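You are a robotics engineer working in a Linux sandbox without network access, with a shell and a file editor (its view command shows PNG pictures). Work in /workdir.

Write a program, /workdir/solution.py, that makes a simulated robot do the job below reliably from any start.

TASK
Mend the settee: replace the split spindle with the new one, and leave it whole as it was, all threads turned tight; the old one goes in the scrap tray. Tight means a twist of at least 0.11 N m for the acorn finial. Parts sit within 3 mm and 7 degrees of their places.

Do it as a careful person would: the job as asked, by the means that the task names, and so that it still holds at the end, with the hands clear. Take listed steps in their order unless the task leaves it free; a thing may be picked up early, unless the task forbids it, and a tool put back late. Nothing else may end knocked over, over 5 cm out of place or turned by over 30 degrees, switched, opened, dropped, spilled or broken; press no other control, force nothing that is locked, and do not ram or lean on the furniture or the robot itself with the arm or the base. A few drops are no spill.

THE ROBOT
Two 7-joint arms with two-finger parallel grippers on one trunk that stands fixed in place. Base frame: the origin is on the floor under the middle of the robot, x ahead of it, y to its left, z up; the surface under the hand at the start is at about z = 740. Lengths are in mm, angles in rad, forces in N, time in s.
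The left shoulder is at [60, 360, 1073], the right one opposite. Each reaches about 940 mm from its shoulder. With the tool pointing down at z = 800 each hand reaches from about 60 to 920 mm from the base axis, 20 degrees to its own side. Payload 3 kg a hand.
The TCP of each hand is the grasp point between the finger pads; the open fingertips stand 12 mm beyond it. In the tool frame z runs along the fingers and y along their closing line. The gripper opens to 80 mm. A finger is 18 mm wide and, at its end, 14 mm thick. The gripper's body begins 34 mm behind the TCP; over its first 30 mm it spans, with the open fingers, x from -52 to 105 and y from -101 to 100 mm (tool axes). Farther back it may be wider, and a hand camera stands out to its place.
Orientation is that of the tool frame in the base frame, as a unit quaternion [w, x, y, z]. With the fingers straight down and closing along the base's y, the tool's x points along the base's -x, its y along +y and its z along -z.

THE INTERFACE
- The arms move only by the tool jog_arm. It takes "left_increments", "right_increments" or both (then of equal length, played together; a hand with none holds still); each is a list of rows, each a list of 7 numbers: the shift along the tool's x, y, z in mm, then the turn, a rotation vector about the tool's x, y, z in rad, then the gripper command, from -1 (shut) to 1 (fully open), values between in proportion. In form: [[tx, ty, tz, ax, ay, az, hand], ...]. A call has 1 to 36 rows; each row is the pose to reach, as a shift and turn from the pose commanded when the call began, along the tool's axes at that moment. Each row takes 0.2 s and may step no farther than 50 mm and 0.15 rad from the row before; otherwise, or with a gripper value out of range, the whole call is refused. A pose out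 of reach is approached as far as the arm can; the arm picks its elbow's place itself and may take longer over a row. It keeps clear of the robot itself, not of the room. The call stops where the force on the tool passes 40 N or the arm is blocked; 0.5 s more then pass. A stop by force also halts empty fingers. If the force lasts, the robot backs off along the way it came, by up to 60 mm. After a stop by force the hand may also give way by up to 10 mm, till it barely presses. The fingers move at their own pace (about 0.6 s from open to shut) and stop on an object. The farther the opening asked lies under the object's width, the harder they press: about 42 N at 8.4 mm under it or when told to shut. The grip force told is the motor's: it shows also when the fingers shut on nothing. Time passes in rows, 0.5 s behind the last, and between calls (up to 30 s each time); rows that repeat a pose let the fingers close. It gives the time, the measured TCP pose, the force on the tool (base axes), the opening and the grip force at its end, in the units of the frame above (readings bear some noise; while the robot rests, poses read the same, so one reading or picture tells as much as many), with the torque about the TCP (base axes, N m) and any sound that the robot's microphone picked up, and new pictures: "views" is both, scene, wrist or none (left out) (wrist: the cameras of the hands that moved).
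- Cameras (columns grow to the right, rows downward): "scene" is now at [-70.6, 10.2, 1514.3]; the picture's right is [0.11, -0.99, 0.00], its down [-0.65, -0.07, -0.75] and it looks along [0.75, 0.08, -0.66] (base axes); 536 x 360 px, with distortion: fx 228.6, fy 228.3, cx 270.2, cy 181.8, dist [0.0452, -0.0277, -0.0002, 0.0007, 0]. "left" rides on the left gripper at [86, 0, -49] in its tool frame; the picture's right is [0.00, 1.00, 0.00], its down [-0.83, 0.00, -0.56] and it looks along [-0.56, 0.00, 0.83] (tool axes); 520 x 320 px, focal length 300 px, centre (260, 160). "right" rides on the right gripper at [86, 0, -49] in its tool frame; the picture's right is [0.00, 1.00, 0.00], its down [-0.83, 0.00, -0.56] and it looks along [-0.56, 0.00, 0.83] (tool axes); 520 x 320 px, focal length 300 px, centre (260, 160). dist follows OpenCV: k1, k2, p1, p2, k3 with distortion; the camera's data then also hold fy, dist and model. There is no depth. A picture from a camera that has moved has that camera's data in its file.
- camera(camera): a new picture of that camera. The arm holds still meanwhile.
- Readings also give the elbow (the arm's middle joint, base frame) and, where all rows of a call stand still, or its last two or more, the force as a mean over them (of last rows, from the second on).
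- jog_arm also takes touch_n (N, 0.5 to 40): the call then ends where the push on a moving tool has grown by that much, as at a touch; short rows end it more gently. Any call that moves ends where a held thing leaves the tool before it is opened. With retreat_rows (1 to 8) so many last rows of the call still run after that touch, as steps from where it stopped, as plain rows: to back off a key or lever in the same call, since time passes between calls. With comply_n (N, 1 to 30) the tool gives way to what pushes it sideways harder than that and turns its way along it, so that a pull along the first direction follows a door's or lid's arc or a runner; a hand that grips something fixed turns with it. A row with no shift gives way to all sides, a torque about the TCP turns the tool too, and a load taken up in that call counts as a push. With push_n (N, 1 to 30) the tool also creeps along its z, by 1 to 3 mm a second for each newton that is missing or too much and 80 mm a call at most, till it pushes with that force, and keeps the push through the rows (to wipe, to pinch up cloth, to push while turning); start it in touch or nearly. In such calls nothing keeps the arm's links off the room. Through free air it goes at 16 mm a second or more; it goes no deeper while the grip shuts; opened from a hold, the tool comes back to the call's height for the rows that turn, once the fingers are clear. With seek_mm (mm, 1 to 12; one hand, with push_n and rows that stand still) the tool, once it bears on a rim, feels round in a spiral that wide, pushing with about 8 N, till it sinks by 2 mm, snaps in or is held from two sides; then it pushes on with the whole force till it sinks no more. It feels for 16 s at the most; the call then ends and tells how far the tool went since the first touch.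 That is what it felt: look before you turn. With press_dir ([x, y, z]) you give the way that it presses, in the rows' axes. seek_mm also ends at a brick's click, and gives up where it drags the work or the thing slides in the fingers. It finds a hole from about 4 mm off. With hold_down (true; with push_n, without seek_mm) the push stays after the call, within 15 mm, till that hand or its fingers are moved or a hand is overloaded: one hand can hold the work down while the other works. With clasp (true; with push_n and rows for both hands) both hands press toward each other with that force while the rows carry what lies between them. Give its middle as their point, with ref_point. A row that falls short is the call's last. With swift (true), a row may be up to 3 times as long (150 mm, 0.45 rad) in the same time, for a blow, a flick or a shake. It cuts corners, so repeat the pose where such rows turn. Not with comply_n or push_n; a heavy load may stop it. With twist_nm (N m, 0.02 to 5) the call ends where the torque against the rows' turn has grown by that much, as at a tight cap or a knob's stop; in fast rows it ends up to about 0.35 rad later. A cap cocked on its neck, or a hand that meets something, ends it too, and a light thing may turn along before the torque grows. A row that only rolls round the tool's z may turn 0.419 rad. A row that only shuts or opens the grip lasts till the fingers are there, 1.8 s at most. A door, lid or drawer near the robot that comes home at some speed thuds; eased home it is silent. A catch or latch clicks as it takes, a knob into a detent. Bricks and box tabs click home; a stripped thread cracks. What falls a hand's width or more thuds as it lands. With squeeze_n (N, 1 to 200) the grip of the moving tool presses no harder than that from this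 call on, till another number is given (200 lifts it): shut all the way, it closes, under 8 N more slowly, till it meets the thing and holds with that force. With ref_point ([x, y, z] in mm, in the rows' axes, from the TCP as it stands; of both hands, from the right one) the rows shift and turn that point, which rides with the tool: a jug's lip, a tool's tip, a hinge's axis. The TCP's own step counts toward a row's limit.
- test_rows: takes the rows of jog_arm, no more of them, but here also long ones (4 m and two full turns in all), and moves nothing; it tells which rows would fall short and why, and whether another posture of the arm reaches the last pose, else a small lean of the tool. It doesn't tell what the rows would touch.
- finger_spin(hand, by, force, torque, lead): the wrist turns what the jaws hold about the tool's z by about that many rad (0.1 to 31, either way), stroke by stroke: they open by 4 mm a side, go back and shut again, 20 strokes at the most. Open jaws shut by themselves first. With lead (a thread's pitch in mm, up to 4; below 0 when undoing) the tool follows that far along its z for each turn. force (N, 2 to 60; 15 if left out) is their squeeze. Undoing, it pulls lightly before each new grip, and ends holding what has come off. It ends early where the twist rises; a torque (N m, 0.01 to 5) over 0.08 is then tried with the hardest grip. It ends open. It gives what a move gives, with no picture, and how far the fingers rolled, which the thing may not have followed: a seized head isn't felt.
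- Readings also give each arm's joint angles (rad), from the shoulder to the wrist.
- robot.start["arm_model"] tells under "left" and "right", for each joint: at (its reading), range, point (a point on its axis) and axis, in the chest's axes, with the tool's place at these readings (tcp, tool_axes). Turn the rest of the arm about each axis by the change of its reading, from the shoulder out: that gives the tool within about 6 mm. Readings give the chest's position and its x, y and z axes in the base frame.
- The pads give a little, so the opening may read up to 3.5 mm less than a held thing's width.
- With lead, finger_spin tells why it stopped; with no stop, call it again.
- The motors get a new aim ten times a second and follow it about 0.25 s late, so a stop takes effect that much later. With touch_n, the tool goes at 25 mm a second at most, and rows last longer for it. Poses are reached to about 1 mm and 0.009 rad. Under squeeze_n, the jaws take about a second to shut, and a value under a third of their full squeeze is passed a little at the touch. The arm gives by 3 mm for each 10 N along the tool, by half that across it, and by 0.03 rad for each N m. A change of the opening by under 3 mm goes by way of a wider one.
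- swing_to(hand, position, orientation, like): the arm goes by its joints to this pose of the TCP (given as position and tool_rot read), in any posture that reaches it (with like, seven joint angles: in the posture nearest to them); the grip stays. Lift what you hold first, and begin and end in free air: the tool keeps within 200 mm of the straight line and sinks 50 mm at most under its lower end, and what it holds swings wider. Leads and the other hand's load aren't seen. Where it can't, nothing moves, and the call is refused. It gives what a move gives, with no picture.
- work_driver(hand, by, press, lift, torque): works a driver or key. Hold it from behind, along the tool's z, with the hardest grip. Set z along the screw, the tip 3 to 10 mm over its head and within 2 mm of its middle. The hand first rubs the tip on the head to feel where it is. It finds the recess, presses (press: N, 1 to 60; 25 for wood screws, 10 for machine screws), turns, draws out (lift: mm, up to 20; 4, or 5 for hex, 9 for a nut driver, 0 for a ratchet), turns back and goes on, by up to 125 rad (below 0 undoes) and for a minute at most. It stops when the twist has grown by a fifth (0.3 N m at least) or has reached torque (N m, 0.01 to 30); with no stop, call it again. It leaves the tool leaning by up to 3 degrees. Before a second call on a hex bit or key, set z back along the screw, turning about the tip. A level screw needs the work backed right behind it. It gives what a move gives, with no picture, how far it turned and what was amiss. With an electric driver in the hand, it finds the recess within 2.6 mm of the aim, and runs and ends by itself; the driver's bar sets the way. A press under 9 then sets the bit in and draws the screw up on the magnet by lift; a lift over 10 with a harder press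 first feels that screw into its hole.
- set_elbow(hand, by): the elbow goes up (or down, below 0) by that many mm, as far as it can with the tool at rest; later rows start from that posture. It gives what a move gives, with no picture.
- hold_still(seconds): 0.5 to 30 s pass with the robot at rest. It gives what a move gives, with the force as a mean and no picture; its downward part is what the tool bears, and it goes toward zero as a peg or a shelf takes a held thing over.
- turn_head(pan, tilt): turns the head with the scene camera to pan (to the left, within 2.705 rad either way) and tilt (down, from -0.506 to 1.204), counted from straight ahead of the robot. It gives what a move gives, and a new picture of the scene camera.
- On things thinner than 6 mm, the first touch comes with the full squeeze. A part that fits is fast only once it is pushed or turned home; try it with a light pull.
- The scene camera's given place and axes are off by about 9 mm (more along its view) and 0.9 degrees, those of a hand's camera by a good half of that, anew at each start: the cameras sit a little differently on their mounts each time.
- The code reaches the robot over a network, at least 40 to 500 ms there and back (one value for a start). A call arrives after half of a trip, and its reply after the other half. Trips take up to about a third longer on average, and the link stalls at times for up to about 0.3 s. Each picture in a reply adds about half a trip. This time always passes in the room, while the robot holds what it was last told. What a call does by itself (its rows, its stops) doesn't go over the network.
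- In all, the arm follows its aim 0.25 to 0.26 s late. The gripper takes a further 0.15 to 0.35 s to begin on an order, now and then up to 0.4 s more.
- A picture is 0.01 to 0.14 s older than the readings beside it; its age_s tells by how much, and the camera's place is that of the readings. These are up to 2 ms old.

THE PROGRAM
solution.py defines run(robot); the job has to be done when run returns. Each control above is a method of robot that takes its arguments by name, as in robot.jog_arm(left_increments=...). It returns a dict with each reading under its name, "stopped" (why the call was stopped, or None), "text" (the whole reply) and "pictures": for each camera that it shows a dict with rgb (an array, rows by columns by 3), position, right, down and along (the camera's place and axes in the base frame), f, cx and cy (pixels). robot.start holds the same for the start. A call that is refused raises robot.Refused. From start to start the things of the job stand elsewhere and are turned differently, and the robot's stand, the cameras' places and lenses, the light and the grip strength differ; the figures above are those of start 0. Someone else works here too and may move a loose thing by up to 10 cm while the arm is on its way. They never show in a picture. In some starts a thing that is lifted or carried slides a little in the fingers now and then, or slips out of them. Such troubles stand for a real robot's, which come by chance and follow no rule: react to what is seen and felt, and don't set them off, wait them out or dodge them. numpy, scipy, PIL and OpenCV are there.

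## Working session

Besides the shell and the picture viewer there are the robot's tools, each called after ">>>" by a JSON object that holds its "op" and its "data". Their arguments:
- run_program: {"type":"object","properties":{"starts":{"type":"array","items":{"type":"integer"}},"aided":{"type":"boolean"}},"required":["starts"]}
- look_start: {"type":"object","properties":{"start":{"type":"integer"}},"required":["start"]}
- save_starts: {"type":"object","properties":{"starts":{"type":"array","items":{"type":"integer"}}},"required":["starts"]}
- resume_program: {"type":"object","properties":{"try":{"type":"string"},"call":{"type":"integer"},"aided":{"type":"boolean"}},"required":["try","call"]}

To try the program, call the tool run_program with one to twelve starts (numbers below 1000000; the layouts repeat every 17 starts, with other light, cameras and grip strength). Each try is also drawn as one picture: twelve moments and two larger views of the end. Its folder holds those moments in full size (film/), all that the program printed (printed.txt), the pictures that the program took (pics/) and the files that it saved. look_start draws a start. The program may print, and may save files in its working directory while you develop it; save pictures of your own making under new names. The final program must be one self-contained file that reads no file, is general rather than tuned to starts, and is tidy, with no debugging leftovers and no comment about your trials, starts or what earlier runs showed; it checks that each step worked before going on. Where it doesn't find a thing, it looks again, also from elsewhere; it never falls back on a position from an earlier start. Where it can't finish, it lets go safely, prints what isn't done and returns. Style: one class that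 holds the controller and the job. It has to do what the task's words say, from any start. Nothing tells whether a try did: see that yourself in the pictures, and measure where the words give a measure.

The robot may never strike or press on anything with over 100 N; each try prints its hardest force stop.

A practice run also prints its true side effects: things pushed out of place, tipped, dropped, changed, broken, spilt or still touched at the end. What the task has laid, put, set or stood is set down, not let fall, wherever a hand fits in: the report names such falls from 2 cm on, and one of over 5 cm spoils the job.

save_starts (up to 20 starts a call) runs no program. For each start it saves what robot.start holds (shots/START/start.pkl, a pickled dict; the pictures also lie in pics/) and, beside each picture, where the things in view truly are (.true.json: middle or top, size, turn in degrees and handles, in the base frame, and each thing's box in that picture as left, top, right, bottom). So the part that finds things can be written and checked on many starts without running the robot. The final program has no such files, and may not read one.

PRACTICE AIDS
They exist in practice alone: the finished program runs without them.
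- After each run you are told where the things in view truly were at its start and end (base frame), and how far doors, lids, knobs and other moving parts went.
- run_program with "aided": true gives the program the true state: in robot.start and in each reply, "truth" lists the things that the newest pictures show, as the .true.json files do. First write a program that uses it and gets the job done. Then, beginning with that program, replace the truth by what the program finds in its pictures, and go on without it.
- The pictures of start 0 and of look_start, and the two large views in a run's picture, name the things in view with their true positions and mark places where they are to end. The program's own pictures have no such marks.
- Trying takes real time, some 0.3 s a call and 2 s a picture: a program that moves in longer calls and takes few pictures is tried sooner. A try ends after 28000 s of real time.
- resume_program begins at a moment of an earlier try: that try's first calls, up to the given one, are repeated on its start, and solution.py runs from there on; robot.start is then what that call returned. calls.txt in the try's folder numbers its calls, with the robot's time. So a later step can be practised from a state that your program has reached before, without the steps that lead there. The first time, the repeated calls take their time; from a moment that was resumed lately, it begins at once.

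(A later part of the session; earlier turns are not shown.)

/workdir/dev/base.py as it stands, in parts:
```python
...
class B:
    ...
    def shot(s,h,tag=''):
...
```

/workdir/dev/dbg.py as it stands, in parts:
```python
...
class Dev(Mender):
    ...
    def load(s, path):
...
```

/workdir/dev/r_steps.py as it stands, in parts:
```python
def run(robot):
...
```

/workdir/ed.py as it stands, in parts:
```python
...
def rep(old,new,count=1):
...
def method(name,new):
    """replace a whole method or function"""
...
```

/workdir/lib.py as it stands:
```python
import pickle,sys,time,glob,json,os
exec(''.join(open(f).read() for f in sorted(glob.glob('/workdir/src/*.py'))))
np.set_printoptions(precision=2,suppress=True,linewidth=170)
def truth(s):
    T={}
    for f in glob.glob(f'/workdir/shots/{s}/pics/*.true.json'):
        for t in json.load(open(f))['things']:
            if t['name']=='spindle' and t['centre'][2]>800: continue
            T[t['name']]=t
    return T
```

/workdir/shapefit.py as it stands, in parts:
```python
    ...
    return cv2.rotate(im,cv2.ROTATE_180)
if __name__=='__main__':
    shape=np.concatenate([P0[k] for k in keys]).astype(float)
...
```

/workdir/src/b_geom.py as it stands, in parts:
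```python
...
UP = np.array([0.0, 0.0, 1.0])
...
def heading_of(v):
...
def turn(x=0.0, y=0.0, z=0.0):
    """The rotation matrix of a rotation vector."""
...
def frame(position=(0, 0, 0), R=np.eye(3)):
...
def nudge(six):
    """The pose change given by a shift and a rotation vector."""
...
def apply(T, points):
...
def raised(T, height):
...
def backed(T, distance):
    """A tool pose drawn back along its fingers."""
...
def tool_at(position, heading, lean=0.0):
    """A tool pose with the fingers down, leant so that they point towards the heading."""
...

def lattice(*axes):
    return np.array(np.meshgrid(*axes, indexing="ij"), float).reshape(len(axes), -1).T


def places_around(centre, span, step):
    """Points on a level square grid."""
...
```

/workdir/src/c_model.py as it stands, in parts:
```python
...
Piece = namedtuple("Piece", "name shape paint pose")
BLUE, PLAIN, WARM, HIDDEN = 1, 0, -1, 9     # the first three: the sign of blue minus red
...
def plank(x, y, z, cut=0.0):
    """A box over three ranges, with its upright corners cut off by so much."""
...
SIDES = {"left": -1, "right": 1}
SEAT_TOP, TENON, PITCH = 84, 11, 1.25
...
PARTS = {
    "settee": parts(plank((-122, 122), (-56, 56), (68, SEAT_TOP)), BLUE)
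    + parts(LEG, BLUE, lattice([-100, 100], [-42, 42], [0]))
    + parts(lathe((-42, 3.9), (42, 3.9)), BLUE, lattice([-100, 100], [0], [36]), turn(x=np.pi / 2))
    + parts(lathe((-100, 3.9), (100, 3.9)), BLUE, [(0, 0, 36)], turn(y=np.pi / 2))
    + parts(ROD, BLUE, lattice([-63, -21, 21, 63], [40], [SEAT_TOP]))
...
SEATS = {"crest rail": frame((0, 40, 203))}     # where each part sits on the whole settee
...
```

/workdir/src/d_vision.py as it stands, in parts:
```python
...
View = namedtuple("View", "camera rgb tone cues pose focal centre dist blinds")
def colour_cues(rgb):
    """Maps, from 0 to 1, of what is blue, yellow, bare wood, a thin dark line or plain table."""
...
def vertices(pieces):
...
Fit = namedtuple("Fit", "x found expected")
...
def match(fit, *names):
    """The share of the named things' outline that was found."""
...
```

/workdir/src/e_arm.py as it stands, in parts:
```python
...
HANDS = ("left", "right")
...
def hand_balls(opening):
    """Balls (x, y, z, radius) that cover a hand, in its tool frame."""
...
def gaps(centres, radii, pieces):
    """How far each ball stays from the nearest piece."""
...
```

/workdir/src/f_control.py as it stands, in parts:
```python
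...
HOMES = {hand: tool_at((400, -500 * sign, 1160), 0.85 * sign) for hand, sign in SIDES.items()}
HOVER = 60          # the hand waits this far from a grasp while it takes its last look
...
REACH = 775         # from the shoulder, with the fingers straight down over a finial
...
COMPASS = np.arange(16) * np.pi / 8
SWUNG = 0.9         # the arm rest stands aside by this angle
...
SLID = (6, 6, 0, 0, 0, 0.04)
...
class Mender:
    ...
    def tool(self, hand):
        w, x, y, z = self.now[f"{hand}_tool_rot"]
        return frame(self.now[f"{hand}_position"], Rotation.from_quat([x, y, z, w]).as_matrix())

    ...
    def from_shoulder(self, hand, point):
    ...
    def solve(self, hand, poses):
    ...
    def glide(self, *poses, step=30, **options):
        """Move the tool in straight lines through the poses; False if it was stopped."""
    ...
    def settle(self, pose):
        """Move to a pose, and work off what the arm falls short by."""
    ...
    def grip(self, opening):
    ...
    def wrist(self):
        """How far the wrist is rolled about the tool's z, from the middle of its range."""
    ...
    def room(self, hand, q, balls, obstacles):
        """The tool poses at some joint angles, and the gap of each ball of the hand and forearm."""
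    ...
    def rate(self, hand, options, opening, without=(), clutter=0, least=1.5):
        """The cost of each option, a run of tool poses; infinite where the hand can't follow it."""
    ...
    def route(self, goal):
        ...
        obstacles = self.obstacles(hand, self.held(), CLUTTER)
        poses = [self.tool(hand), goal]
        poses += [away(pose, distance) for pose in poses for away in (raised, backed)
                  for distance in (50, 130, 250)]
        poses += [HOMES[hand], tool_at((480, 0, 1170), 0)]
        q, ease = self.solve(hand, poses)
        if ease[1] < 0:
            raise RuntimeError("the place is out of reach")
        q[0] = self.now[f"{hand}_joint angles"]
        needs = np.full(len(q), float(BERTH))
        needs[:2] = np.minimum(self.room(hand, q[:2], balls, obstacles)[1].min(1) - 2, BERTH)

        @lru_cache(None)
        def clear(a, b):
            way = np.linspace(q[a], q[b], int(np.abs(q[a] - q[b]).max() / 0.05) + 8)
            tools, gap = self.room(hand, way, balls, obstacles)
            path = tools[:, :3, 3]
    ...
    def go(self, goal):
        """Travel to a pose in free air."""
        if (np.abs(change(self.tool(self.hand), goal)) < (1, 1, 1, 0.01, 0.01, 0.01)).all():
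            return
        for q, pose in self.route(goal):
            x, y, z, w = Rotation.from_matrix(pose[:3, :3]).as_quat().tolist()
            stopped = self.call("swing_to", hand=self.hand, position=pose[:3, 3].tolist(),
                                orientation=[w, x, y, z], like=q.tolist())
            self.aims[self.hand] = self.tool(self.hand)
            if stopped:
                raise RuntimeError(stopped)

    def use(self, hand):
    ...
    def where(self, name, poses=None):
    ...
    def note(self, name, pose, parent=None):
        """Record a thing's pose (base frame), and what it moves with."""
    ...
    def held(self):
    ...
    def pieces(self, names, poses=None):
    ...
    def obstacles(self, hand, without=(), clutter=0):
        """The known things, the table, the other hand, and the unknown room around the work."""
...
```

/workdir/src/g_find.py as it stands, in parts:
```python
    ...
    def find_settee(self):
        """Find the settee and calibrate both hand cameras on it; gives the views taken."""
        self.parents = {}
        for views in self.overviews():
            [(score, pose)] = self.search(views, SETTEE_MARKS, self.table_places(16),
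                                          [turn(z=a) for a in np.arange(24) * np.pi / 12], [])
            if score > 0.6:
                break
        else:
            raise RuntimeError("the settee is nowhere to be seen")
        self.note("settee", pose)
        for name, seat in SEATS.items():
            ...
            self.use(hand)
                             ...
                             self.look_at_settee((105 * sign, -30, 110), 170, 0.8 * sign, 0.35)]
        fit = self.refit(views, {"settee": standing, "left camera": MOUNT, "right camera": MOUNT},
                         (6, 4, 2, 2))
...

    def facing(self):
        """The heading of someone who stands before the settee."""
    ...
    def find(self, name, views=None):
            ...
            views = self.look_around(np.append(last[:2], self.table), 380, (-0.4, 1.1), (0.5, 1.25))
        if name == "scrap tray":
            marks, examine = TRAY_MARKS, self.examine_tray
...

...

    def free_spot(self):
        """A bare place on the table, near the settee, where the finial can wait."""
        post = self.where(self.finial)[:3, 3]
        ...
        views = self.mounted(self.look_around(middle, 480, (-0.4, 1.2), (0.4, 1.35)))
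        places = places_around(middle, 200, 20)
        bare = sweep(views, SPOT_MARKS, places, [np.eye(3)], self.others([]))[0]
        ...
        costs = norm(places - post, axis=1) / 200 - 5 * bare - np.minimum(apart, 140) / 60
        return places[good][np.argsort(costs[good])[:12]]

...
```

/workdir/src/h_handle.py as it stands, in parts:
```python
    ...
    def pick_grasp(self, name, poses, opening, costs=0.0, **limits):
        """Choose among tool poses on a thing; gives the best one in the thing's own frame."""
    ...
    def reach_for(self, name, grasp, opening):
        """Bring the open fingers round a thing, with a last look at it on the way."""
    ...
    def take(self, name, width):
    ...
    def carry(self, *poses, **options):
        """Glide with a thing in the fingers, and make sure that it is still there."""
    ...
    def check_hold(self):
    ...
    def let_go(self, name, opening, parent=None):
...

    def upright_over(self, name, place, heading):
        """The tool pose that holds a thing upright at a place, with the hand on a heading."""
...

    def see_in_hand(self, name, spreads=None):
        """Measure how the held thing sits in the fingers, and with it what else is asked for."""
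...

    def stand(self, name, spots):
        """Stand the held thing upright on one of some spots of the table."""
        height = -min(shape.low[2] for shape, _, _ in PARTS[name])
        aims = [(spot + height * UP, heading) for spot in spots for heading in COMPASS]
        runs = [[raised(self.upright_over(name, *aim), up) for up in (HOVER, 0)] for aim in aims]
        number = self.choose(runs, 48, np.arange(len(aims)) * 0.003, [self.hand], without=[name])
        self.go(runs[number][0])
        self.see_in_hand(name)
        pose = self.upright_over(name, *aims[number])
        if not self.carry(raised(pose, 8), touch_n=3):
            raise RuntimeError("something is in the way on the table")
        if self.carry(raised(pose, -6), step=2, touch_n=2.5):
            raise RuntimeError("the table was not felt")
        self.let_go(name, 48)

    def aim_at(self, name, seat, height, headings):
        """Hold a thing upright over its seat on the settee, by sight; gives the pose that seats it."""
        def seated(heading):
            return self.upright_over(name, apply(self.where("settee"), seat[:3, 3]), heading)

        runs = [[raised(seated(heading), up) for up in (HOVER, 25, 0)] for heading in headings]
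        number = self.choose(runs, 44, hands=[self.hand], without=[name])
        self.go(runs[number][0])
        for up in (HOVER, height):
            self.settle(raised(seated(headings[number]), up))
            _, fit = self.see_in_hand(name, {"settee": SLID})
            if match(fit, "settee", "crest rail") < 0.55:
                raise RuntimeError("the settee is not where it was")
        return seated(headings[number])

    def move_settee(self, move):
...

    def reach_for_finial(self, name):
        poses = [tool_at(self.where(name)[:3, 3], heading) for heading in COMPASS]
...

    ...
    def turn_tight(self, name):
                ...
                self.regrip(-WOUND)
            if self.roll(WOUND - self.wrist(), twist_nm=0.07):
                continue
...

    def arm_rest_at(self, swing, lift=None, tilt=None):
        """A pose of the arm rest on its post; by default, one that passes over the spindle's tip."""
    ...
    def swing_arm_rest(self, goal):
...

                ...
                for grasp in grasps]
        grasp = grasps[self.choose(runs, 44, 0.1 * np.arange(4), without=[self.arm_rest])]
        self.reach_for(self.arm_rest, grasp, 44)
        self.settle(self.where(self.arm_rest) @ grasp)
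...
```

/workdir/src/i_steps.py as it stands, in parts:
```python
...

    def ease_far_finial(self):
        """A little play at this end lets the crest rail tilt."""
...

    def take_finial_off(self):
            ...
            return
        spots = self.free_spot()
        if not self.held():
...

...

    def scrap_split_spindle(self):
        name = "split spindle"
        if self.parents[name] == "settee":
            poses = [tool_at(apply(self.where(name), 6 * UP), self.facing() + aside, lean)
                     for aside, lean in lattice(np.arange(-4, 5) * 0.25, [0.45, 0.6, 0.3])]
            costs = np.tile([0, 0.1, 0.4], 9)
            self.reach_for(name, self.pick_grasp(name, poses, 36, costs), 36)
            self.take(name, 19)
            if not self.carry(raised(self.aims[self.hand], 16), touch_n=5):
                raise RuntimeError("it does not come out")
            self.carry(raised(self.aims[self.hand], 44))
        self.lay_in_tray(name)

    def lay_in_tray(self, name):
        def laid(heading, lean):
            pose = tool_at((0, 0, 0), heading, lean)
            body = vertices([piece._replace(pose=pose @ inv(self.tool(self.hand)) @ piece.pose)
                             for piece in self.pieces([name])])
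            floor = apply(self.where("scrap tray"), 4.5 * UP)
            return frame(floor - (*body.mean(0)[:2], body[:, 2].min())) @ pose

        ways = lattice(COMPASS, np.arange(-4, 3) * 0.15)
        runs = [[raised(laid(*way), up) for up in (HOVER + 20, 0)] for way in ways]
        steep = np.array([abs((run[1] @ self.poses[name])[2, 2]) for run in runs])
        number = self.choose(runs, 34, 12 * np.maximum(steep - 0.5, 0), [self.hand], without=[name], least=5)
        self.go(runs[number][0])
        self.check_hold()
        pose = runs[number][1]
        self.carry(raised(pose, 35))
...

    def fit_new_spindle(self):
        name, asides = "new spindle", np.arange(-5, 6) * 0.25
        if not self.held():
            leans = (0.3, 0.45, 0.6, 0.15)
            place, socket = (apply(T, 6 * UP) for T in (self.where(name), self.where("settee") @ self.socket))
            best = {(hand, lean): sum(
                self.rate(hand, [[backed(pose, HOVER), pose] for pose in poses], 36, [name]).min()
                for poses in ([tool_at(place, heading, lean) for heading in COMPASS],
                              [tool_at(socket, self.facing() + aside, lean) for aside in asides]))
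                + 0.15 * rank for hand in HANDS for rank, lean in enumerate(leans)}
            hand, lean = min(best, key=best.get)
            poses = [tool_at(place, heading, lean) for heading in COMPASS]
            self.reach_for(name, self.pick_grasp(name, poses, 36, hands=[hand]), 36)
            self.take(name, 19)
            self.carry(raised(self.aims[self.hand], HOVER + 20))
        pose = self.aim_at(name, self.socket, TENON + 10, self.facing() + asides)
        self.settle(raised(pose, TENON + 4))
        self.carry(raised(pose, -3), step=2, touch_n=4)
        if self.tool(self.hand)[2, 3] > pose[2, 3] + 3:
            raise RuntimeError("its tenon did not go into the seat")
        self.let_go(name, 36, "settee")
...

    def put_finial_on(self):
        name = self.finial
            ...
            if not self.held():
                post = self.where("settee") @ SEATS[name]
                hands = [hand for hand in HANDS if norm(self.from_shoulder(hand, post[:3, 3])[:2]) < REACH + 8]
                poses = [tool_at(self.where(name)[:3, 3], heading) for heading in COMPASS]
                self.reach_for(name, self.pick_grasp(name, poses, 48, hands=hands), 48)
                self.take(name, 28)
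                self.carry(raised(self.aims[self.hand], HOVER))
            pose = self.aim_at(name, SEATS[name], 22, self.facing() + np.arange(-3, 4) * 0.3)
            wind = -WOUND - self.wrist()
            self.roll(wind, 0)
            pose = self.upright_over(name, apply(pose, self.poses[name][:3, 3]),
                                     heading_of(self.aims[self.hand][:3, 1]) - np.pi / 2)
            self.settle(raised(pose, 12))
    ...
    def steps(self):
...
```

```bash
cd /workdir && cat > plan.py <<'E'
"""kinematic stand-in for the robot, to check planning on all layouts"""
from lib import *
import inspect as insp, traceback
class Dummy:
    class Refused(Exception): pass
    def __init__(s, start): s.start = start
class AllFound(dict):
    def __missing__(s, k): return 100
class Plan(Mender):
    def __init__(s, n, verbose=0):
        st = pickle.load(open(f'shots/{n}/start.pkl', 'rb')); s.verbose = verbose; s.n = n
        super().__init__(Dummy(st)); s.now = dict(st); s.calls = 0; s.pics = 0; s.worst = []
    def put(s, hand, T):
        q, e = s.solve(hand, [T])
        if e[0] < 0.03: s.worst.append(('ease', round(float(e[0]), 2), [f.function for f in insp.stack()[2:7]]))
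        x, y, z, w = Rotation.from_matrix(T[:3, :3]).as_quat()
        s.now[f'{hand}_position'] = T[:3, 3].copy(); s.now[f'{hand}_tool_rot'] = [w, x, y, z]; s.now[f'{hand}_joint angles'] = q[0]
    def call(s, control, **a):
        s.calls += 1; h = s.hand; s.now['text'] = ''; stack = [f.function for f in insp.stack()[1:8]]
        stopped = None
        if control == 'swing_to':
            w, x, y, z = a['orientation']; s.put(h, frame(a['position'], Rotation.from_quat([x, y, z, w]).as_matrix()))
        elif control == 'jog_arm':
            rows = np.array(a[f'{h}_increments']); assert len(rows) <= 36
            d = np.diff(np.vstack([np.zeros(7), rows]), axis=0); assert norm(d[:, :3], axis=1).max() <= 50
            if 'roll' in stack or 'regrip' in stack:
                q6 = s.now[f'{h}_joint angles'][6]; w0 = s.wrist(); s.put(h, s.aims[h] @ nudge(rows[-1][:6]))
            else: s.put(h, s.aims[h] @ nudge(rows[-1][:6]))
            op = (rows[-1][6] + 1) * 40
            if op < 1:
                tcp = s.tool(h)[:3, 3]
                near = min([n for n in s.parents if n not in ('settee', 'scrap tray')], key=lambda n: gaps(tcp[None], 0, s.pieces([n]))[0])
                if gaps(tcp[None], 0, s.pieces([near]))[0] < 4:
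                    op = 27 if 'finial' in near else 25.4 if 'rest' in near else 21 if 'rail' in near else 17.8
            s.now[f'{h}_opening'] = op
            s.now[f'{h}_ft_torque'] = [0, 0, 0.14]
            if 'twist_nm' in a: stopped = 'twist'
            if 'touch_n' in a and s.expect_touch(stack, a, rows): stopped = 'touch'
        s.now['stopped'] = stopped
        return stopped
    def expect_touch(s, stack, a, rows):
        return ('stand' in stack and a['touch_n'] == 2.5) or ('put_finial_on' in stack and a['touch_n'] == 4)
    def picture(s, camera=None):
        s.pics += 1
        return View('left camera', None, None, None, np.eye(4), None, None, None, [])
    def refit(s, views, spreads, reaches=None): return Fit(0, AllFound(), AllFound())
    def leave_finial(s, name):
        super().leave_finial(name); st = [f.function for f in insp.stack()]
        z = 2.0 if 'ease_far_finial' in st else 0.0
        s.poses[name] = raised(SEATS[name], z); return z
    def setup(s):
        T = truth(s.n); s.T = T; return T
E
python3 - <<'E'
import os; os.chdir('/workdir')
from lib import *
T=truth(4)
for k,v in T.items(): print(k,v)
E
```

```text
settee seat {'name': 'settee seat', 'centre': [477.0, 6.0, 851.0], 'size': [244.0, 112.0, 222.0], 'yaw': -90.0, 'tilt': 0, 'foot_top_z': [740.0, 962.0]}
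long back rod {'name': 'long back rod', 'centre': [516.0, -58.0, 878.0], 'size': [16.0, 16.0, 130.0], 'yaw': -90.0, 'tilt': 0, 'foot_top_z': [813.0, 943.0]}
spindle {'name': 'spindle', 'centre': [687.0, 78.0, 774.0], 'size': [19.0, 19.0, 68.0], 'yaw': 32.0, 'tilt': 0, 'foot_top_z': [740.0, 808.0], 'box': [116, 77, 136, 95]}
arm rest {'name': 'arm rest', 'centre': [476.0, -99.0, 876.0], 'size': [26.0, 112.0, 12.0], 'yaw': -90.0, 'tilt': 0, 'foot_top_z': [870.0, 882.0]}
post bobbin {'name': 'post bobbin', 'centre': [516.0, -100.0, 907.0], 'size': [19.0, 18.0, 50.0], 'yaw': -90.0, 'tilt': 0, 'foot_top_z': [882.0, 932.0]}
crest rail {'name': 'crest rail', 'centre': [516.0, 5.0, 943.0], 'size': [254.0, 22.0, 22.0], 'yaw': -90.0, 'tilt': 0, 'foot_top_z': [932.0, 954.0]}
acorn finial {'name': 'acorn finial', 'centre': [516.0, -100.0, 972.0], 'size': [28.0, 28.0, 35.0], 'yaw': -90.0, 'tilt': 0, 'foot_top_z': [954.0, 989.0]}
split spindle {'name': 'split spindle', 'centre': [436.0, -99.0, 847.0], 'size': [19.0, 19.0, 68.0], 'yaw': -90.0, 'tilt': 0, 'foot_top_z': [813.0, 881.0]}
doll scrap tray {'name': 'doll scrap tray', 'top': [693.0, -96.0, 744.0], 'size': [124.0, 94.0], 'yaw': -31.0}
```

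```bash
cd /workdir && cat > t1.py <<'E'
from plan import *
def load(n,path):
    m=Plan(n); m.__dict__.update(pickle.load(open(path,'rb')))
    for h in HANDS: m.put(h,m.aims[h])
    return m
def why(m,hand,options,opening,without=(),clutter=0):
    options=np.array(options); c,l=options.shape[:2]
    q,e=m.solve(hand,options); e=e.reshape(c,l); q=q.reshape(c,l,7)
    for k in range(c):
        obs=m.obstacles(hand,without,clutter)
        g=np.array([m.room(hand,q[k],hand_balls(opening),[o])[1] for o in obs])
        i=np.unravel_index(g.argmin(),g.shape)
        print(hand,k,'ease',e[k].min().round(2),'step',np.abs(np.diff(q[k],axis=0)).max().round(2),'gap',g.min().round(1),obs[i[0]].name,'pose',i[1],'ball',i[2],hand_balls(opening)[i[2]] if i[2]<len(hand_balls(opening)) else 'forearm')
if __name__=='__main__':
    m=load(4,'runs/021_start4/state_90.pkl')
    first=0;goal=SWUNG
    path=[m.arm_rest_at(first, tilt=0), *map(m.arm_rest_at, np.linspace(first, goal, 10))]
    grasps = [tool_at((0, -70, 7), np.pi / 2, lean) for lean in (0.21, 0.14, 0.3, 0.42)]
    runs = [[backed(m.where(m.arm_rest) @ grasp, HOVER)] + [pose @ grasp for pose in path] for grasp in grasps]
    for h in HANDS: why(m,h,runs,44,[m.arm_rest])
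    m=load(0,'runs/021_start0/state_34.pkl')
    poses = [m.where("crest rail") @ tool_at((0, 0, 4), heading, lean) for heading in (0, np.pi) for lean in (0, 0.2, 0.4)]
    runs = [[backed(pose, distance) for distance in (HOVER, 30, 0)] for pose in poses]
    for h in HANDS: why(m,h,runs,44,['crest rail'])
E
python3 t1.py
```

```text
left 0 ease 0.05 step 0.13 gap -1.5 split spindle pose 7 ball 87 [ 3. 29.  5.  7.]
left 1 ease 0.11 step 0.14 gap -1.4 split spindle pose 7 ball 87 [ 3. 29.  5.  7.]
left 2 ease -1.0 step 0.12 gap -1.6 split spindle pose 7 ball 87 [ 3. 29.  5.  7.]
left 3 ease -1.0 step 0.12 gap -1.6 split spindle pose 7 ball 87 [ 3. 29.  5.  7.]
right 0 ease 0.1 step 0.2 gap -1.5 split spindle pose 7 ball 87 [ 3. 29.  5.  7.]
right 1 ease 0.21 step 0.16 gap -1.4 split spindle pose 7 ball 87 [ 3. 29.  5.  7.]
right 2 ease -0.04 step 0.3 gap -1.6 split spindle pose 7 ball 87 [ 3. 29.  5.  7.]
right 3 ease -0.23 step 1.49 gap -1.6 split spindle pose 7 ball 87 [ 3. 29.  5.  7.]
left 0 ease 0.9 step 0.06 gap -8.0 left finial pose 2 ball 82 [ 90.   0. -58.  24.]
left 1 ease 0.65 step 0.05 gap -24.0 left finial pose 2 ball 82 [ 90.   0. -58.  24.]
left 2 ease 0.45 step 0.07 gap -24.0 left finial pose 2 ball 82 [ 90.   0. -58.  24.]
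left 3 ease -1.0 step 0.06 gap -7.5 right finial pose 2 ball 82 [ 90.   0. -58.  24.]
left 4 ease -1.0 step 0.08 gap -24.0 right finial pose 2 ball 82 [ 90.   0. -58.  24.]
left 5 ease -1.0 step 0.34 gap -24.0 right finial pose 2 ball 82 [ 90.   0. -58.  24.]
right 0 ease -1.0 step 0.08 gap -8.0 left finial pose 2 ball 82 [ 90.   0. -58.  24.]
right 1 ease -1.0 step 0.07 gap -24.0 left finial pose 2 ball 82 [ 90.   0. -58.  24.]
right 2 ease -1.0 step 0.14 gap -24.0 left finial pose 2 ball 82 [ 90.   0. -58.  24.]
right 3 ease -1.0 step 0.08 gap -8.0 right finial pose 2 ball 82 [ 90.   0. -58.  24.]
right 4 ease -1.0 step 0.14 gap -24.0 right finial pose 2 ball 82 [ 90.   0. -58.  24.]
right 5 ease -1.0 step 0.17 gap -24.0 right finial pose 2 ball 82 [ 90.   0. -58.  24.]
```

```bash
cd /workdir && cat >> lib.py <<'E'
def view_of(shot):
    d = dict(shot['view']); rgb = d['rgb'].astype(np.float32)
    d.update(rgb=rgb, tone=rgb[..., 2] - rgb[..., 0], cues=colour_cues(rgb))
    if d['camera'] != 'scene camera':
        half = shot['opening'] / 2
        d['blinds'] = [Piece("finger", plank((-12, 12), (side * (half - 2), side * (half + 32)), (-45, 14)), HIDDEN, shot['tool']) for side in (-1, 1)]
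    return View(**d)
E
cat > t2.py <<'E'
from t1 import *
m=load(14,'runs/021_start14/state_50.pkl')
S=pickle.load(open('runs/021_start14/shots.pkl','rb'))
print([s['n'] for s in S])
views=[view_of(s) for s in S if 50<s['n']<56]
m.look_around=lambda *a:views
sp=m.free_spot(); print(sp)
print([norm(m.from_shoulder('right',p)[:2]).round() for p in sp])
cv2.imwrite('v/s.png',np.vstack([np.hstack([v.rgb[...,::-1] for v in views]),np.hstack([np.dstack([v.cues['bare']*255]*3) for v in views])]))
E
python3 t2.py
```

```text
[3, 4, 5, 7, 9, 11, 13, 15, 18, 20, 22, 24, 26, 29, 32, 35, 39, 50, 52, 54, 57]
[[ 440.6  -342.21  739.22]
 [ 420.6  -342.21  739.22]
 [ 420.6  -322.21  739.22]
 [ 460.6  -342.21  739.22]
 [ 440.6  -322.21  739.22]
 [ 400.6  -322.21  739.22]
 [ 480.6  -342.21  739.22]
 [ 400.6  -342.21  739.22]
 [ 420.6  -302.21  739.22]
 [ 460.6  -322.21  739.22]
 [ 500.6  -342.21  739.22]
 [ 380.6  -322.21  739.22]]
[np.float64(381.0), np.float64(361.0), np.float64(363.0), np.float64(401.0), np.float64(382.0), np.float64(343.0), np.float64(421.0), np.float64(341.0), np.float64(365.0), np.float64(402.0), np.float64(441.0), np.float64(323.0)][ WARN:0@0.442] global loadsave.cpp:1063 imwrite_ Unsupported depth image for selected encoder is fallbacked to CV_8U.
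```

View /workdir/v/s.png

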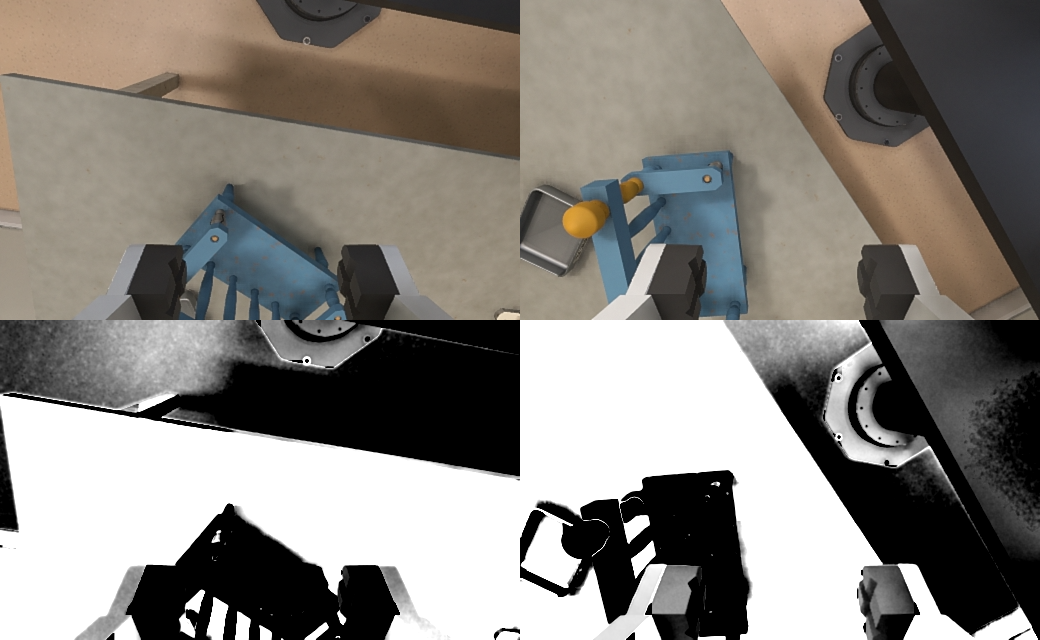

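```bash
cd /workdir && cat >> t2.py <<'E'
name=m.finial; m.hand='right'
T=tool_at(m.where(name)[:3,3],0.3); m.put('right',T); m.note(name,m.where(name),'right')
runs=[[raised(m.upright_over(name,sp[k]+20*UP,0),up) for up in (60,0)] for k in (0,3,6,10)]
why(m,'right',runs,48,[name])
for r in (350,400,450,500,550):
    for z in (760,820,900,974):
        q,e=m.solve('right',[tool_at((60+r,-360,z),0)]); print(r,z,e.round(2),q.round(2))
print(m.arms['right']['range'])
E
python3 t2.py 2>&1 | tail -26
```

```text
[np.float64(381.0), np.float64(361.0), np.float64(363.0), np.float64(401.0), np.float64(382.0), np.float64(343.0), np.float64(421.0), np.float64(341.0), np.float64(365.0), np.float64(402.0), np.float64(441.0), np.float64(323.0)]
right 0 ease -0.05 step 0.23 gap 8.0 room pose 1 ball 91 [ -3. -31.   5.   7.]
right 1 ease -0.01 step 0.21 gap 8.0 room pose 1 ball 91 [ -3. -31.   5.   7.]
right 2 ease 0.02 step 0.2 gap 3.4 crest rail pose 0 ball 74 [ -39.     67.55 -130.     25.  ]
right 3 ease 0.06 step 0.19 gap -0.9 crest rail pose 0 ball 74 [ -39.     67.55 -130.     25.  ]
350 760 [-0.1] [[-0.    0.3   0.    2.82  0.    0.02 -0.  ]]
350 820 [0.01] [[-0.    0.05  0.    2.87  0.    0.22 -0.  ]]
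350 900 [0.] [[-0.   -0.26 -0.    2.88  0.    0.52 -0.  ]]
350 974 [0.06] [[-0.   -0.47 -0.    2.82  0.    0.79 -0.  ]]
400 760 [-0.01] [[-0.    0.36  0.    2.67  0.    0.11 -0.  ]]
400 820 [0.16] [[-0.    0.15  0.    2.72  0.    0.28 -0.  ]]
400 900 [0.16] [[-0.   -0.11 -0.    2.72  0.    0.53 -0.  ]]
400 974 [0.21] [[-0.   -0.3  -0.    2.67  0.    0.77 -0.  ]]
450 760 [0.08] [[-0.    0.42  0.    2.52  0.    0.2  -0.  ]]
450 820 [0.22] [[-0.    0.24  0.    2.56  0.    0.34 -0.  ]]
450 900 [0.32] [[-0.    0.02  0.    2.56  0.    0.56 -0.  ]]
450 974 [0.36] [[-0.   -0.15 -0.    2.52  0.    0.77 -0.  ]]
500 760 [0.17] [[-0.    0.5   0.    2.35  0.    0.29 -0.  ]]
500 820 [0.3] [[-0.    0.33  0.    2.39  0.    0.42 -0.  ]]
500 900 [0.48] [[-0.    0.14  0.    2.4   0.    0.61 -0.  ]]
500 974 [0.53] [[-0.   -0.01 -0.    2.35  0.    0.8  -0.  ]]
550 760 [0.26] [[-0.    0.58  0.    2.18  0.    0.38 -0.  ]]
550 820 [0.38] [[-0.    0.43  0.    2.22  0.    0.5  -0.  ]]
550 900 [0.55] [[-0.    0.26  0.    2.22  0.    0.67 -0.  ]]
550 974 [0.7] [[-0.    0.12  0.    2.18  0.    0.84 -0.  ]]
[[-2.86234, 2.86234], [-1.72788, 1.72788], [-2.86234, 2.86234], [0.10472, 3.03687], [-2.86234, 2.86234], [-0.57596, 3.12414], [-3.64774, 2.07694]]
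```

```bash
cd /workdir && python3 - <<'E'
from ed import *
rep('''        return places[good][np.argsort(costs[good])[:12]]''','''        return places[good][np.argsort(costs[good])]''')
rep('''    def free_spot(self):
        """A bare place on the table, near the settee, where the finial can wait."""''','''    def free_spots(self):
        """Bare places on the table, near the settee, where the finial can wait; the best first."""''')
rep("spots = self.free_spot()","spots = self.free_spots()")
rep("places = places_around(middle, 200, 20)","places = places_around(middle, 260, 20)")
rep('''        aims = [(spot + height * UP, heading) for spot in spots for heading in COMPASS]
''','''        ease = self.solve(self.hand, [tool_at(spot + height * UP, 0) for spot in spots])[1]
        aims = [(spot + height * UP, heading) for spot in spots[ease > 0.2][:30] for heading in COMPASS]
''')
rep('''        grasps = [tool_at((0, -70, 7), np.pi / 2, lean) for lean in (0.21, 0.14, 0.3, 0.42)]
''','''        grasps = [tool_at((0, -out, 7), np.pi / 2, lean)
                  for out, lean in ((72, 0.2), (76, 0.1), (70, 0.3), (79, 0), (70, 0.42))]
''')
rep('''        grasp = grasps[self.choose(runs, 44, 0.1 * np.arange(4), without=[self.arm_rest])]
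''','''        grasp = grasps[self.choose(runs, 44, 0.1 * np.arange(5),
                                   without=[self.arm_rest, "split spindle", "new spindle"])]
''')
rep('''                 for heading in (0, np.pi) for lean in (0, 0.2, 0.4)]
        grasp = self.pick_grasp("crest rail", poses, 44, 0.3 * np.array([0, 1, 2, 0, 1, 2]))
''','''                 for heading in (0, np.pi) for lean in (-0.2, -0.35, -0.5)]
        grasp = self.pick_grasp("crest rail", poses, 44)
''')
E
cat >> plan.py <<'E'
    def survey(s):
        T = truth(s.n); c = T['settee seat']; s.parents = {}
        pose = frame((*c['centre'][:2], 740), turn(z=np.radians(c['yaw'])))
        s.note('settee', pose)
        for name, seat in SEATS.items(): s.note(name, pose @ seat, 'settee')
        split = 'right' if apply(inv(pose), T['split spindle']['centre'])[0] > 0 else 'left'; sound = 'left' if split == 'right' else 'right'
        s.use('right'); s.go(HOMES['right']); s.use('left'); s.go(HOMES['left'])
        s.sign, s.socket = SIDES[split], SEATS[f"{split} spindle"]
        s.arm_rest, s.bobbin = f"{split} arm rest", f"{split} bobbin"
        s.finial, s.far_finial = f"{split} finial", f"{sound} finial"
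        s.note("split spindle", s.where(f"{split} spindle"), "settee"); del s.parents[f"{split} spindle"]
        s.first_place = s.where("settee")
        t = T['doll scrap tray']; s.note('scrap tray', frame((*t['top'][:2], 740), turn(z=np.radians(t['yaw']))))
        s.note('new spindle', frame(T['spindle']['centre']))
    def follow_settee(s, views, spreads=None): return True
    def mounted(s, views, poses=None): return views
    def review(s):
        r = super().review()
        st = [f.function for f in insp.stack()]
        if 'swing_arm_rest_home' in st: s.poses[s.arm_rest] = SEATS[s.arm_rest].copy()
        return r
    def choose(s, options, opening, costs=0.0, hands=HANDS, **limits):
        k = super().choose(options, opening, costs, hands, **limits)
        st = [f.function for f in insp.stack()[1:4]]
        if s.verbose and 'look' not in st: print('   ', st[:2], s.hand, k, s.rate(s.hand, [options[k]], opening, **limits).round(2), s.solve(s.hand, options[k])[1].min().round(2))
        return k
import lib
def fake_sweep(views, marks, places, turns, known=()):
    x, y = places[:, 0], places[:, 1]
    return ((x > 360) & (y > -340) & (y < 380) & (x < 800)).astype(float), None
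lib.sweep = fake_sweep
def one(n, verbose=0):
    m = Plan(n, verbose); t = time.time(); hands = []
    for text, step in m.steps():
        try: step(); hands.append(m.hand[0])
        except Exception as e:
            print(n, 'FAIL', text, repr(e), [f.name for f in traceback.extract_tb(e.__traceback__)][1:]); return m
    print(n, 'ok', m.calls, m.pics, ''.join(hands), f'{time.time() - t:.0f}s', m.worst[:2]); return m
if __name__ == '__main__':
    v = 'v' in sys.argv
    for n in [int(a) for a in sys.argv[1:] if a != 'v'] or range(17): one(n, v)
E
python3 plan.py
```

```text
0 FAIL bring the settee within reach RuntimeError('the fingers did not close on the crest rail') ['bring_near', 'move_settee']
1 ok 152 34 llllrlrrlllll 5s []
2 ok 155 34 llllllrrrllll 8s []
3 ok 154 34 llrlllllllrrr 6s []
4 ok 157 34 llllrllrrllll 7s []
5 FAIL put the split spindle in the scrap tray RuntimeError('no hand can get there') ['scrap_split_spindle', 'lay_in_tray', 'choose', 'choose']
6 FAIL put the split spindle in the scrap tray RuntimeError('no hand can get there') ['scrap_split_spindle', 'lay_in_tray', 'choose', 'choose']
7 ok 153 34 lllllrlllllll 8s []
8 ok 156 34 lllrrllrrrlll 7s []
9 FAIL put the split spindle in the scrap tray RuntimeError('no hand can get there') ['scrap_split_spindle', 'lay_in_tray', 'choose', 'choose']
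10 FAIL bring the settee within reach RuntimeError('the fingers did not close on the crest rail') ['bring_near', 'move_settee']
11 FAIL fit the new spindle RuntimeError('there is no free way for the arm') ['fit_new_spindle', 'aim_at', 'go', 'route']
12 FAIL bring the settee within reach RuntimeError('the fingers did not close on the crest rail') ['bring_near', 'move_settee']
13 FAIL put the split spindle in the scrap tray RuntimeError('no hand can get there') ['scrap_split_spindle', 'lay_in_tray', 'choose', 'choose']
14 FAIL put the split spindle in the scrap tray RuntimeError('no hand can get there') ['scrap_split_spindle', 'lay_in_tray', 'choose', 'choose']
15 ok 151 34 lllrrrrrrrlll 5s []
16 FAIL screw the near finial on RuntimeError('no hand can get there') ['put_finial_on', 'pick_grasp', 'choose', 'choose']
```

```bash
cd /workdir && python3 - <<'E'
from ed import *
rep('''def lattice(*axes):''','''def upright_over(grasp, place, heading):
    """The tool pose that holds a thing upright at a place, with the hand on a heading."""
    return frame(place, turn(z=heading + np.pi / 2 - heading_of(grasp[:3, 1]))) @ grasp


def descents(poses):
    """For each tool pose, the run of poses that leads straight down to it."""
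    return [[raised(pose, height) for height in (60, 25, 0)] for pose in poses]


def lattice(*axes):''')
method('pick_grasp','''
    def pick_grasp(self, name, poses, opening, costs=0.0, onward=None):
        """Choose a hand and one of some tool poses on a thing; gives that in the thing's frame.

        onward(grasp) lists the tool poses that would put the thing where it is to go.
        """
        runs = [[backed(pose, distance) for distance in (HOVER, 30, 0)] for pose in poses]
        grasps, later, totals = inv(self.where(name)) @ np.array(poses), {}, {}
        for hand in HANDS:
            rates = self.rate(hand, runs, opening, [name]) + costs + 0.2 * (hand != self.hand)
            for k in np.flatnonzero(np.isfinite(rates)):
                kind = hand, tuple(grasps[k, 2, :3].round(2))
                if onward and kind not in later:
                    later[kind] = self.rate(hand, descents(onward(grasps[k])), opening, [name]).min()
                totals[hand, k] = rates[k] + later.get(kind, 0)
        if min(totals.values(), default=np.inf) == np.inf:
            raise RuntimeError(f"no hand can get at the {name}")
        hand, k = min(totals, key=totals.get)
        self.use(hand)
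        return grasps[k]
''')
method('upright_over','') if False else None
s=open('src/h_handle.py').read()
a=s.index('    def upright_over'); b=s.index('    def see_in_hand')
s=s[:a]+'''    def grasp_on(self, name):
        return inv(self.poses[name])

'''+s[b:]
open('src/h_handle.py','w').write(s)
method('stand','''
    def stand(self, name, spots):
        """Stand the held thing upright on one of some spots of the table."""
        spots = spots - UP * min(shape.low[2] for shape, _, _ in PARTS[name])
        ease = self.solve(self.hand, [tool_at(spot, 0) for spot in spots])[1]
        aims = [(spot, heading) for spot in spots[ease > 0.2][:30] for heading in COMPASS]
        runs = descents([upright_over(self.grasp_on(name), *aim) for aim in aims])
        number = self.choose(runs, 48, np.arange(len(aims)) * 0.003, [self.hand], without=[name], least=4)
        self.go(runs[number][0])
        self.see_in_hand(name)
        pose = upright_over(self.grasp_on(name), *aims[number])
        if not self.carry(raised(pose, 8), touch_n=3):
            raise RuntimeError("something is in the way on the table")
        if self.carry(raised(pose, -6), step=2, touch_n=2.5):
            raise RuntimeError("the table was not felt")
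        self.let_go(name, 48)

    def seatings(self, seat, grasp):
        """The tool poses, one for each heading, that hold a thing at its seat on the settee."""
        place = apply(self.where("settee"), seat[:3, 3])
        return [upright_over(grasp, place, self.facing() + aside) for aside in np.arange(28) * np.pi / 14]

    def layings(self, name, grasp):
        """Tool poses that lay a thing in the tray, flat enough for it to settle without a fall."""
        body = apply(inv(grasp), vertices([Piece(name, *part) for part in PARTS[name]]))
        floor = apply(self.where("scrap tray"), 4.5 * UP)
        poses = [tool_at((0, 0, 0), *way) for way in lattice(COMPASS, np.arange(-5, 3) * 0.15)]
        return [frame(floor - (*apply(pose, body).mean(0)[:2], apply(pose, body)[:, 2].min())) @ pose
                for pose in poses if abs((pose @ inv(grasp))[2, 2]) < 0.62]
''')
method('aim_at','''
    def aim_at(self, name, seat, height):
        """Hold a thing upright over its seat on the settee, by sight; gives the pose that seats it."""
        runs = descents(self.seatings(seat, self.grasp_on(name)))
        costs = 0.3 * (1 - np.cos(np.arange(28) * np.pi / 14))
        number = self.choose(runs, 40, costs, [self.hand], without=[name])
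        self.go(runs[number][0])
        for up in (HOVER, height):
            self.settle(raised(self.seatings(seat, self.grasp_on(name))[number], up))
            _, fit = self.see_in_hand(name, {"settee": SLID})
            if match(fit, "settee", "crest rail") < 0.55:
                raise RuntimeError("the settee is not where it was")
        return self.seatings(seat, self.grasp_on(name))[number]
''')
method('scrap_split_spindle','''
    def scrap_split_spindle(self):
        name = "split spindle"
        if self.parents[name] == "settee":
            poses = [tool_at(apply(self.where(name), 6 * UP), self.facing() + aside, lean)
                     for aside, lean in lattice(np.arange(-4, 5) * 0.25, [0.45, 0.6, 0.3])]
            costs = np.tile([0, 0.1, 0.4], 9)
            grasp = self.pick_grasp(name, poses, 36, costs, partial(self.layings, name))
            self.reach_for(name, grasp, 36)
            self.take(name, 19)
            if not self.carry(raised(self.aims[self.hand], 16), touch_n=5):
                raise RuntimeError("it does not come out")
            self.carry(raised(self.aims[self.hand], 44))
        self.lay_in_tray(name)
''')
method('lay_in_tray','''
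    def lay_in_tray(self, name):
        runs = descents(self.layings(name, self.grasp_on(name)))
        steep = np.array([abs((run[-1] @ self.poses[name])[2, 2]) for run in runs])
        pose = runs[self.choose(runs, 34, 2 * steep, [self.hand], without=[name], least=4)][-1]
        self.go(raised(pose, HOVER + 20))
        self.check_hold()
        self.carry(raised(pose, 35))
        self.carry(raised(pose, -2), touch_n=2)
        if self.tool(self.hand)[2, 3] > pose[2, 3] + 8:
            raise RuntimeError("something is in the way at the tray")
        self.note(name, self.where(name))
        self.grip(34)
        self.glide(raised(self.aims[self.hand], HOVER + 20))
''')
method('fit_new_spindle','''
    def fit_new_spindle(self):
        name = "new spindle"
        if not self.held():
            poses = [tool_at(apply(self.where(name), 6 * UP), heading, lean)
                     for heading, lean in lattice(COMPASS, [0.3, 0.45, 0.6, 0.15])]
            costs = np.tile([0, 0.15, 0.3, 0.45], len(COMPASS))
            grasp = self.pick_grasp(name, poses, 36, costs, partial(self.seatings, self.socket))
            self.reach_for(name, grasp, 36)
            self.take(name, 19)
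            self.carry(raised(self.aims[self.hand], HOVER + 20))
        pose = self.aim_at(name, self.socket, TENON + 10)
        self.settle(raised(pose, TENON + 4))
        self.carry(raised(pose, -3), step=2, touch_n=4)
        if self.tool(self.hand)[2, 3] > pose[2, 3] + 3:
            raise RuntimeError("its tenon did not go into the seat")
        self.let_go(name, 36, "settee")
        self.poses[name] = self.socket.copy()
        _, fit = self.review()
''')
rep('''                post = self.where("settee") @ SEATS[name]
                hands = [hand for hand in HANDS if norm(self.from_shoulder(hand, post[:3, 3])[:2]) < REACH + 8]
                poses = [tool_at(self.where(name)[:3, 3], heading) for heading in COMPASS]
                self.reach_for(name, self.pick_grasp(name, poses, 48, hands=hands), 48)
''','''                self.reach_for_finial(name, partial(self.seatings, SEATS[name]))
''')
rep('''self.aim_at(name, SEATS[name], 22, self.facing() + np.arange(-3, 4) * 0.3)''','self.aim_at(name, SEATS[name], 22)')
rep('''            pose = self.upright_over(name, apply(pose, self.poses[name][:3, 3]),
                                     heading_of(self.aims[self.hand][:3, 1]) - np.pi / 2)''','''            pose = upright_over(self.grasp_on(name), apply(pose, self.poses[name][:3, 3]),
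                                heading_of(self.aims[self.hand][:3, 1]) - np.pi / 2)''')
method('reach_for_finial','''
    def reach_for_finial(self, name, onward=None):
        poses = [tool_at(self.where(name)[:3, 3], heading) for heading in COMPASS]
        self.reach_for(name, self.pick_grasp(name, poses, 48, onward=onward), 48)
''')
E
sed -i "s/25.4 if 'rest' in near/25.4 if 'arm rest' in near/" plan.py; python3 plan.py
```

```text
0 ok 176 40 llllrllrlllll 10s []
1 ok 152 34 llllrlrrlllll 5s []
2 ok 155 34 llllllrrrllll 7s []
3 ok 157 34 llrllrllllrrr 6s []
4 ok 157 34 llllrrlrrllll 7s []
5 FAIL fit the new spindle RuntimeError('no hand can get at the new spindle') ['fit_new_spindle', 'pick_grasp']
6 ok 155 34 llrrlrllrrrrr 6s []
7 ok 154 34 lllllrlllllll 7s []
8 ok 156 34 lllrrrlrrrlll 7s []
9 FAIL fit the new spindle RuntimeError('no hand can get at the new spindle') ['fit_new_spindle', 'pick_grasp']
10 ok 179 40 lrlrrllrrrlrr 7s []
11 FAIL fit the new spindle RuntimeError('there is no free way for the arm') ['fit_new_spindle', 'aim_at', 'go', 'route']
12 ok 179 40 lllrlrlllrlll 7s [('ease', -1.0, ['play', '<genexpr>', 'glide', 'move_settee', 'put_settee_back'])]
13 FAIL put the split spindle in the scrap tray RuntimeError('there is no free way for the arm') ['scrap_split_spindle', 'lay_in_tray', 'go', 'route']
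14 ok 154 34 lllllrlllllll 7s []
15 ok 151 34 lllrrrrrrrlll 5s []
16 FAIL screw the near finial on RuntimeError('no hand can get at the right finial') ['put_finial_on', 'reach_for_finial', 'pick_grasp']
```

```bash
cd /workdir && cat > t3.py <<'E'
from t1 import *
import io,contextlib
n=int(sys.argv[1]); m=one(n,1)
name='new spindle'
if n in (5,9):
    print(apply(inv(m.where('settee')),m.where(name)[:3,3]), m.sign)
    poses = [tool_at(apply(m.where(name), 6 * UP), heading, lean) for heading, lean in lattice(COMPASS, [0.3, 0.45, 0.6, 0.15])]
    runs = [[backed(pose, distance) for distance in (HOVER, 30, 0)] for pose in poses]
    for h in HANDS:
        r=m.rate(h,runs,36,[name]); print(h,r.reshape(16,4).T.round(1))
        for k in range(4): print(m.rate(h,descents(m.seatings(m.socket,inv(m.where(name))@poses[k])),36,[name]).round(1))
if n==16:
    name=m.finial
    print(m.where(name)[:3,3],apply(inv(m.where('settee')),m.where(name)[:3,3]))
    poses=[tool_at(m.where(name)[:3, 3], heading) for heading in COMPASS]
    runs = [[backed(pose, distance) for distance in (HOVER, 30, 0)] for pose in poses]
    for h in HANDS:
        print(m.rate(h,runs,48,[name]).round(1)); print(m.rate(h,descents(m.seatings(SEATS[name],inv(m.where(name))@poses[0])),48,[name]).round(1))
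E
for n in 5 9 16 11 13; do python3 t3.py $n | tail -22|cut -c1-190 | grep -v "^    \['\(stand\|aim\|swing\)"; done
```

```text
    ['lay_in_tray', 'scrap_split_spindle'] right 23 [1.25] 0.3
5 FAIL fit the new spindle RuntimeError('no hand can get at the new spindle') ['fit_new_spindle', 'pick_grasp']
[-144.71   66.13   34.  ] 1
left [[inf inf inf inf inf inf inf inf inf inf inf inf inf inf inf inf]
 [inf inf inf inf inf inf inf inf inf inf inf inf inf inf inf inf]
 [inf inf inf inf inf inf inf inf inf inf inf inf inf inf inf inf]
 [inf inf inf inf inf inf inf inf inf inf inf inf inf inf inf inf]]
[0.3 0.3 1.2 inf inf inf inf inf inf inf inf inf inf inf inf inf inf inf inf inf inf inf inf inf inf inf 0.9 0.5]
[0.4 0.6 1.9 inf inf inf inf inf inf inf inf inf inf inf inf inf inf inf inf inf inf inf inf inf inf inf inf 1.1]
[0.9 1.7 inf inf inf inf inf inf inf inf inf inf inf inf inf inf inf inf inf inf inf inf inf inf inf inf inf 1.2]
[0.3 0.6 1.2 2.1 inf inf inf inf inf inf inf inf inf inf inf inf inf inf inf inf inf inf inf inf inf inf 0.5 0.3]
right [[inf inf inf inf inf inf inf inf inf inf inf inf inf inf inf inf]
 [inf inf inf inf inf inf inf inf inf inf inf inf inf inf inf inf]
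 [inf inf inf inf inf inf inf inf inf inf inf inf inf inf inf inf]
 [inf inf inf inf inf inf inf inf inf inf inf inf inf inf inf inf]]
[inf inf inf inf inf inf inf inf inf inf inf inf inf inf inf inf inf inf inf inf inf inf inf inf inf inf 1.2 1.9]
[inf inf inf inf inf inf inf inf inf inf inf inf inf inf inf inf inf inf inf inf inf inf inf inf inf 1.3 1.4 inf]
[inf inf inf inf inf inf inf inf inf inf inf inf inf inf inf inf inf inf inf inf inf inf inf inf inf inf inf inf]
[1.3 1.7 2.2 2.5 inf inf inf inf inf inf inf inf inf inf inf inf inf inf inf inf inf inf inf inf inf inf 1.  1. ]
    ['lay_in_tray', 'scrap_split_spindle'] right 31 [0.2] 0.84
9 FAIL fit the new spindle RuntimeError('no hand can get at the new spindle') ['fit_new_spindle', 'pick_grasp']
[-121.31  160.96   34.  ] 1
left [[inf inf inf inf inf inf inf inf inf inf inf inf inf inf inf inf]
 [inf inf inf inf inf inf inf inf inf inf inf inf inf inf inf inf]
 [inf inf inf inf inf inf inf inf inf inf inf inf inf inf inf inf]
 [inf inf inf inf inf inf inf inf inf inf inf inf inf inf inf inf]]
[0.1 0.3 1.1 inf inf inf inf inf inf inf inf inf inf inf inf inf inf inf inf inf inf inf inf inf inf inf 0.3 0.1]
[0.1 0.3 1.5 inf inf inf inf inf inf inf inf inf inf inf inf inf inf inf inf inf inf inf inf inf inf 2.  1.1 0.5]
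[0.3 0.9 2.1 inf inf inf inf inf inf inf inf inf inf inf inf inf inf inf inf inf inf inf inf inf inf inf inf 0.8]
[0.3 0.6 1.2 2.1 inf inf inf inf inf inf inf inf inf inf inf inf inf inf inf inf inf inf inf inf inf inf 0.4 0.2]
right [[inf inf inf inf inf inf inf inf inf inf inf inf inf inf inf inf]
 [inf inf inf inf inf inf inf inf inf inf inf inf inf inf inf inf]
 [inf inf inf inf inf inf inf inf inf inf inf inf inf inf inf inf]
 [inf inf inf inf inf inf inf inf inf inf inf inf inf inf inf inf]]
[inf inf inf inf inf inf inf inf inf inf inf inf inf inf inf inf inf inf inf inf inf inf inf inf inf inf 1.6 inf]
[inf inf inf inf inf inf inf inf inf inf inf inf inf inf inf inf inf inf inf inf inf inf inf inf inf 1.2 1.9 inf]
[inf inf inf inf inf inf inf inf inf inf inf inf inf inf inf inf inf inf inf inf inf inf inf inf inf inf inf inf]
[1.4 1.7 2.2 2.5 inf inf inf inf inf inf inf inf inf inf inf inf inf inf inf inf inf inf inf inf inf inf 1.2 1.2]
    ['lay_in_tray', 'scrap_split_spindle'] left 19 [0.45] 0.55
16 FAIL screw the near finial on RuntimeError('no hand can get at the right finial') ['put_finial_on', 'reach_for_finial', 'pick_grasp']
[670.47  74.8  754.  ] [ 40.12 169.16  14.  ]
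[inf inf inf inf inf inf inf inf inf inf inf inf inf inf inf inf]
[0.3 0.8 inf inf inf inf 1.2 0.2 0.  0.  0.1 0.2 0.3 0.3 0.3 0.3 0.3 0.2 0.1 0.  0.  0.  0.  0.  0.1 0.2 0.3 0.3]
[inf inf inf inf inf inf inf inf inf inf inf inf inf inf inf inf]
[0.3 0.3 0.3 0.2 0.1 0.  0.  0.  0.  0.  0.1 0.2 0.3 0.9 inf inf inf inf 1.2 0.2 0.  0.  0.  0.  0.1 0.2 0.3 0.3]
    ['lay_in_tray', 'scrap_split_spindle'] right 31 [0.42] 0.97
11 FAIL fit the new spindle RuntimeError('there is no free way for the arm') ['fit_new_spindle', 'aim_at', 'go', 'route']
    ['lay_in_tray', 'scrap_split_spindle'] right 25 [0.51] 0.57
13 FAIL put the split spindle in the scrap tray RuntimeError('there is no free way for the arm') ['scrap_split_spindle', 'lay_in_tray', 'go', 'route']
```

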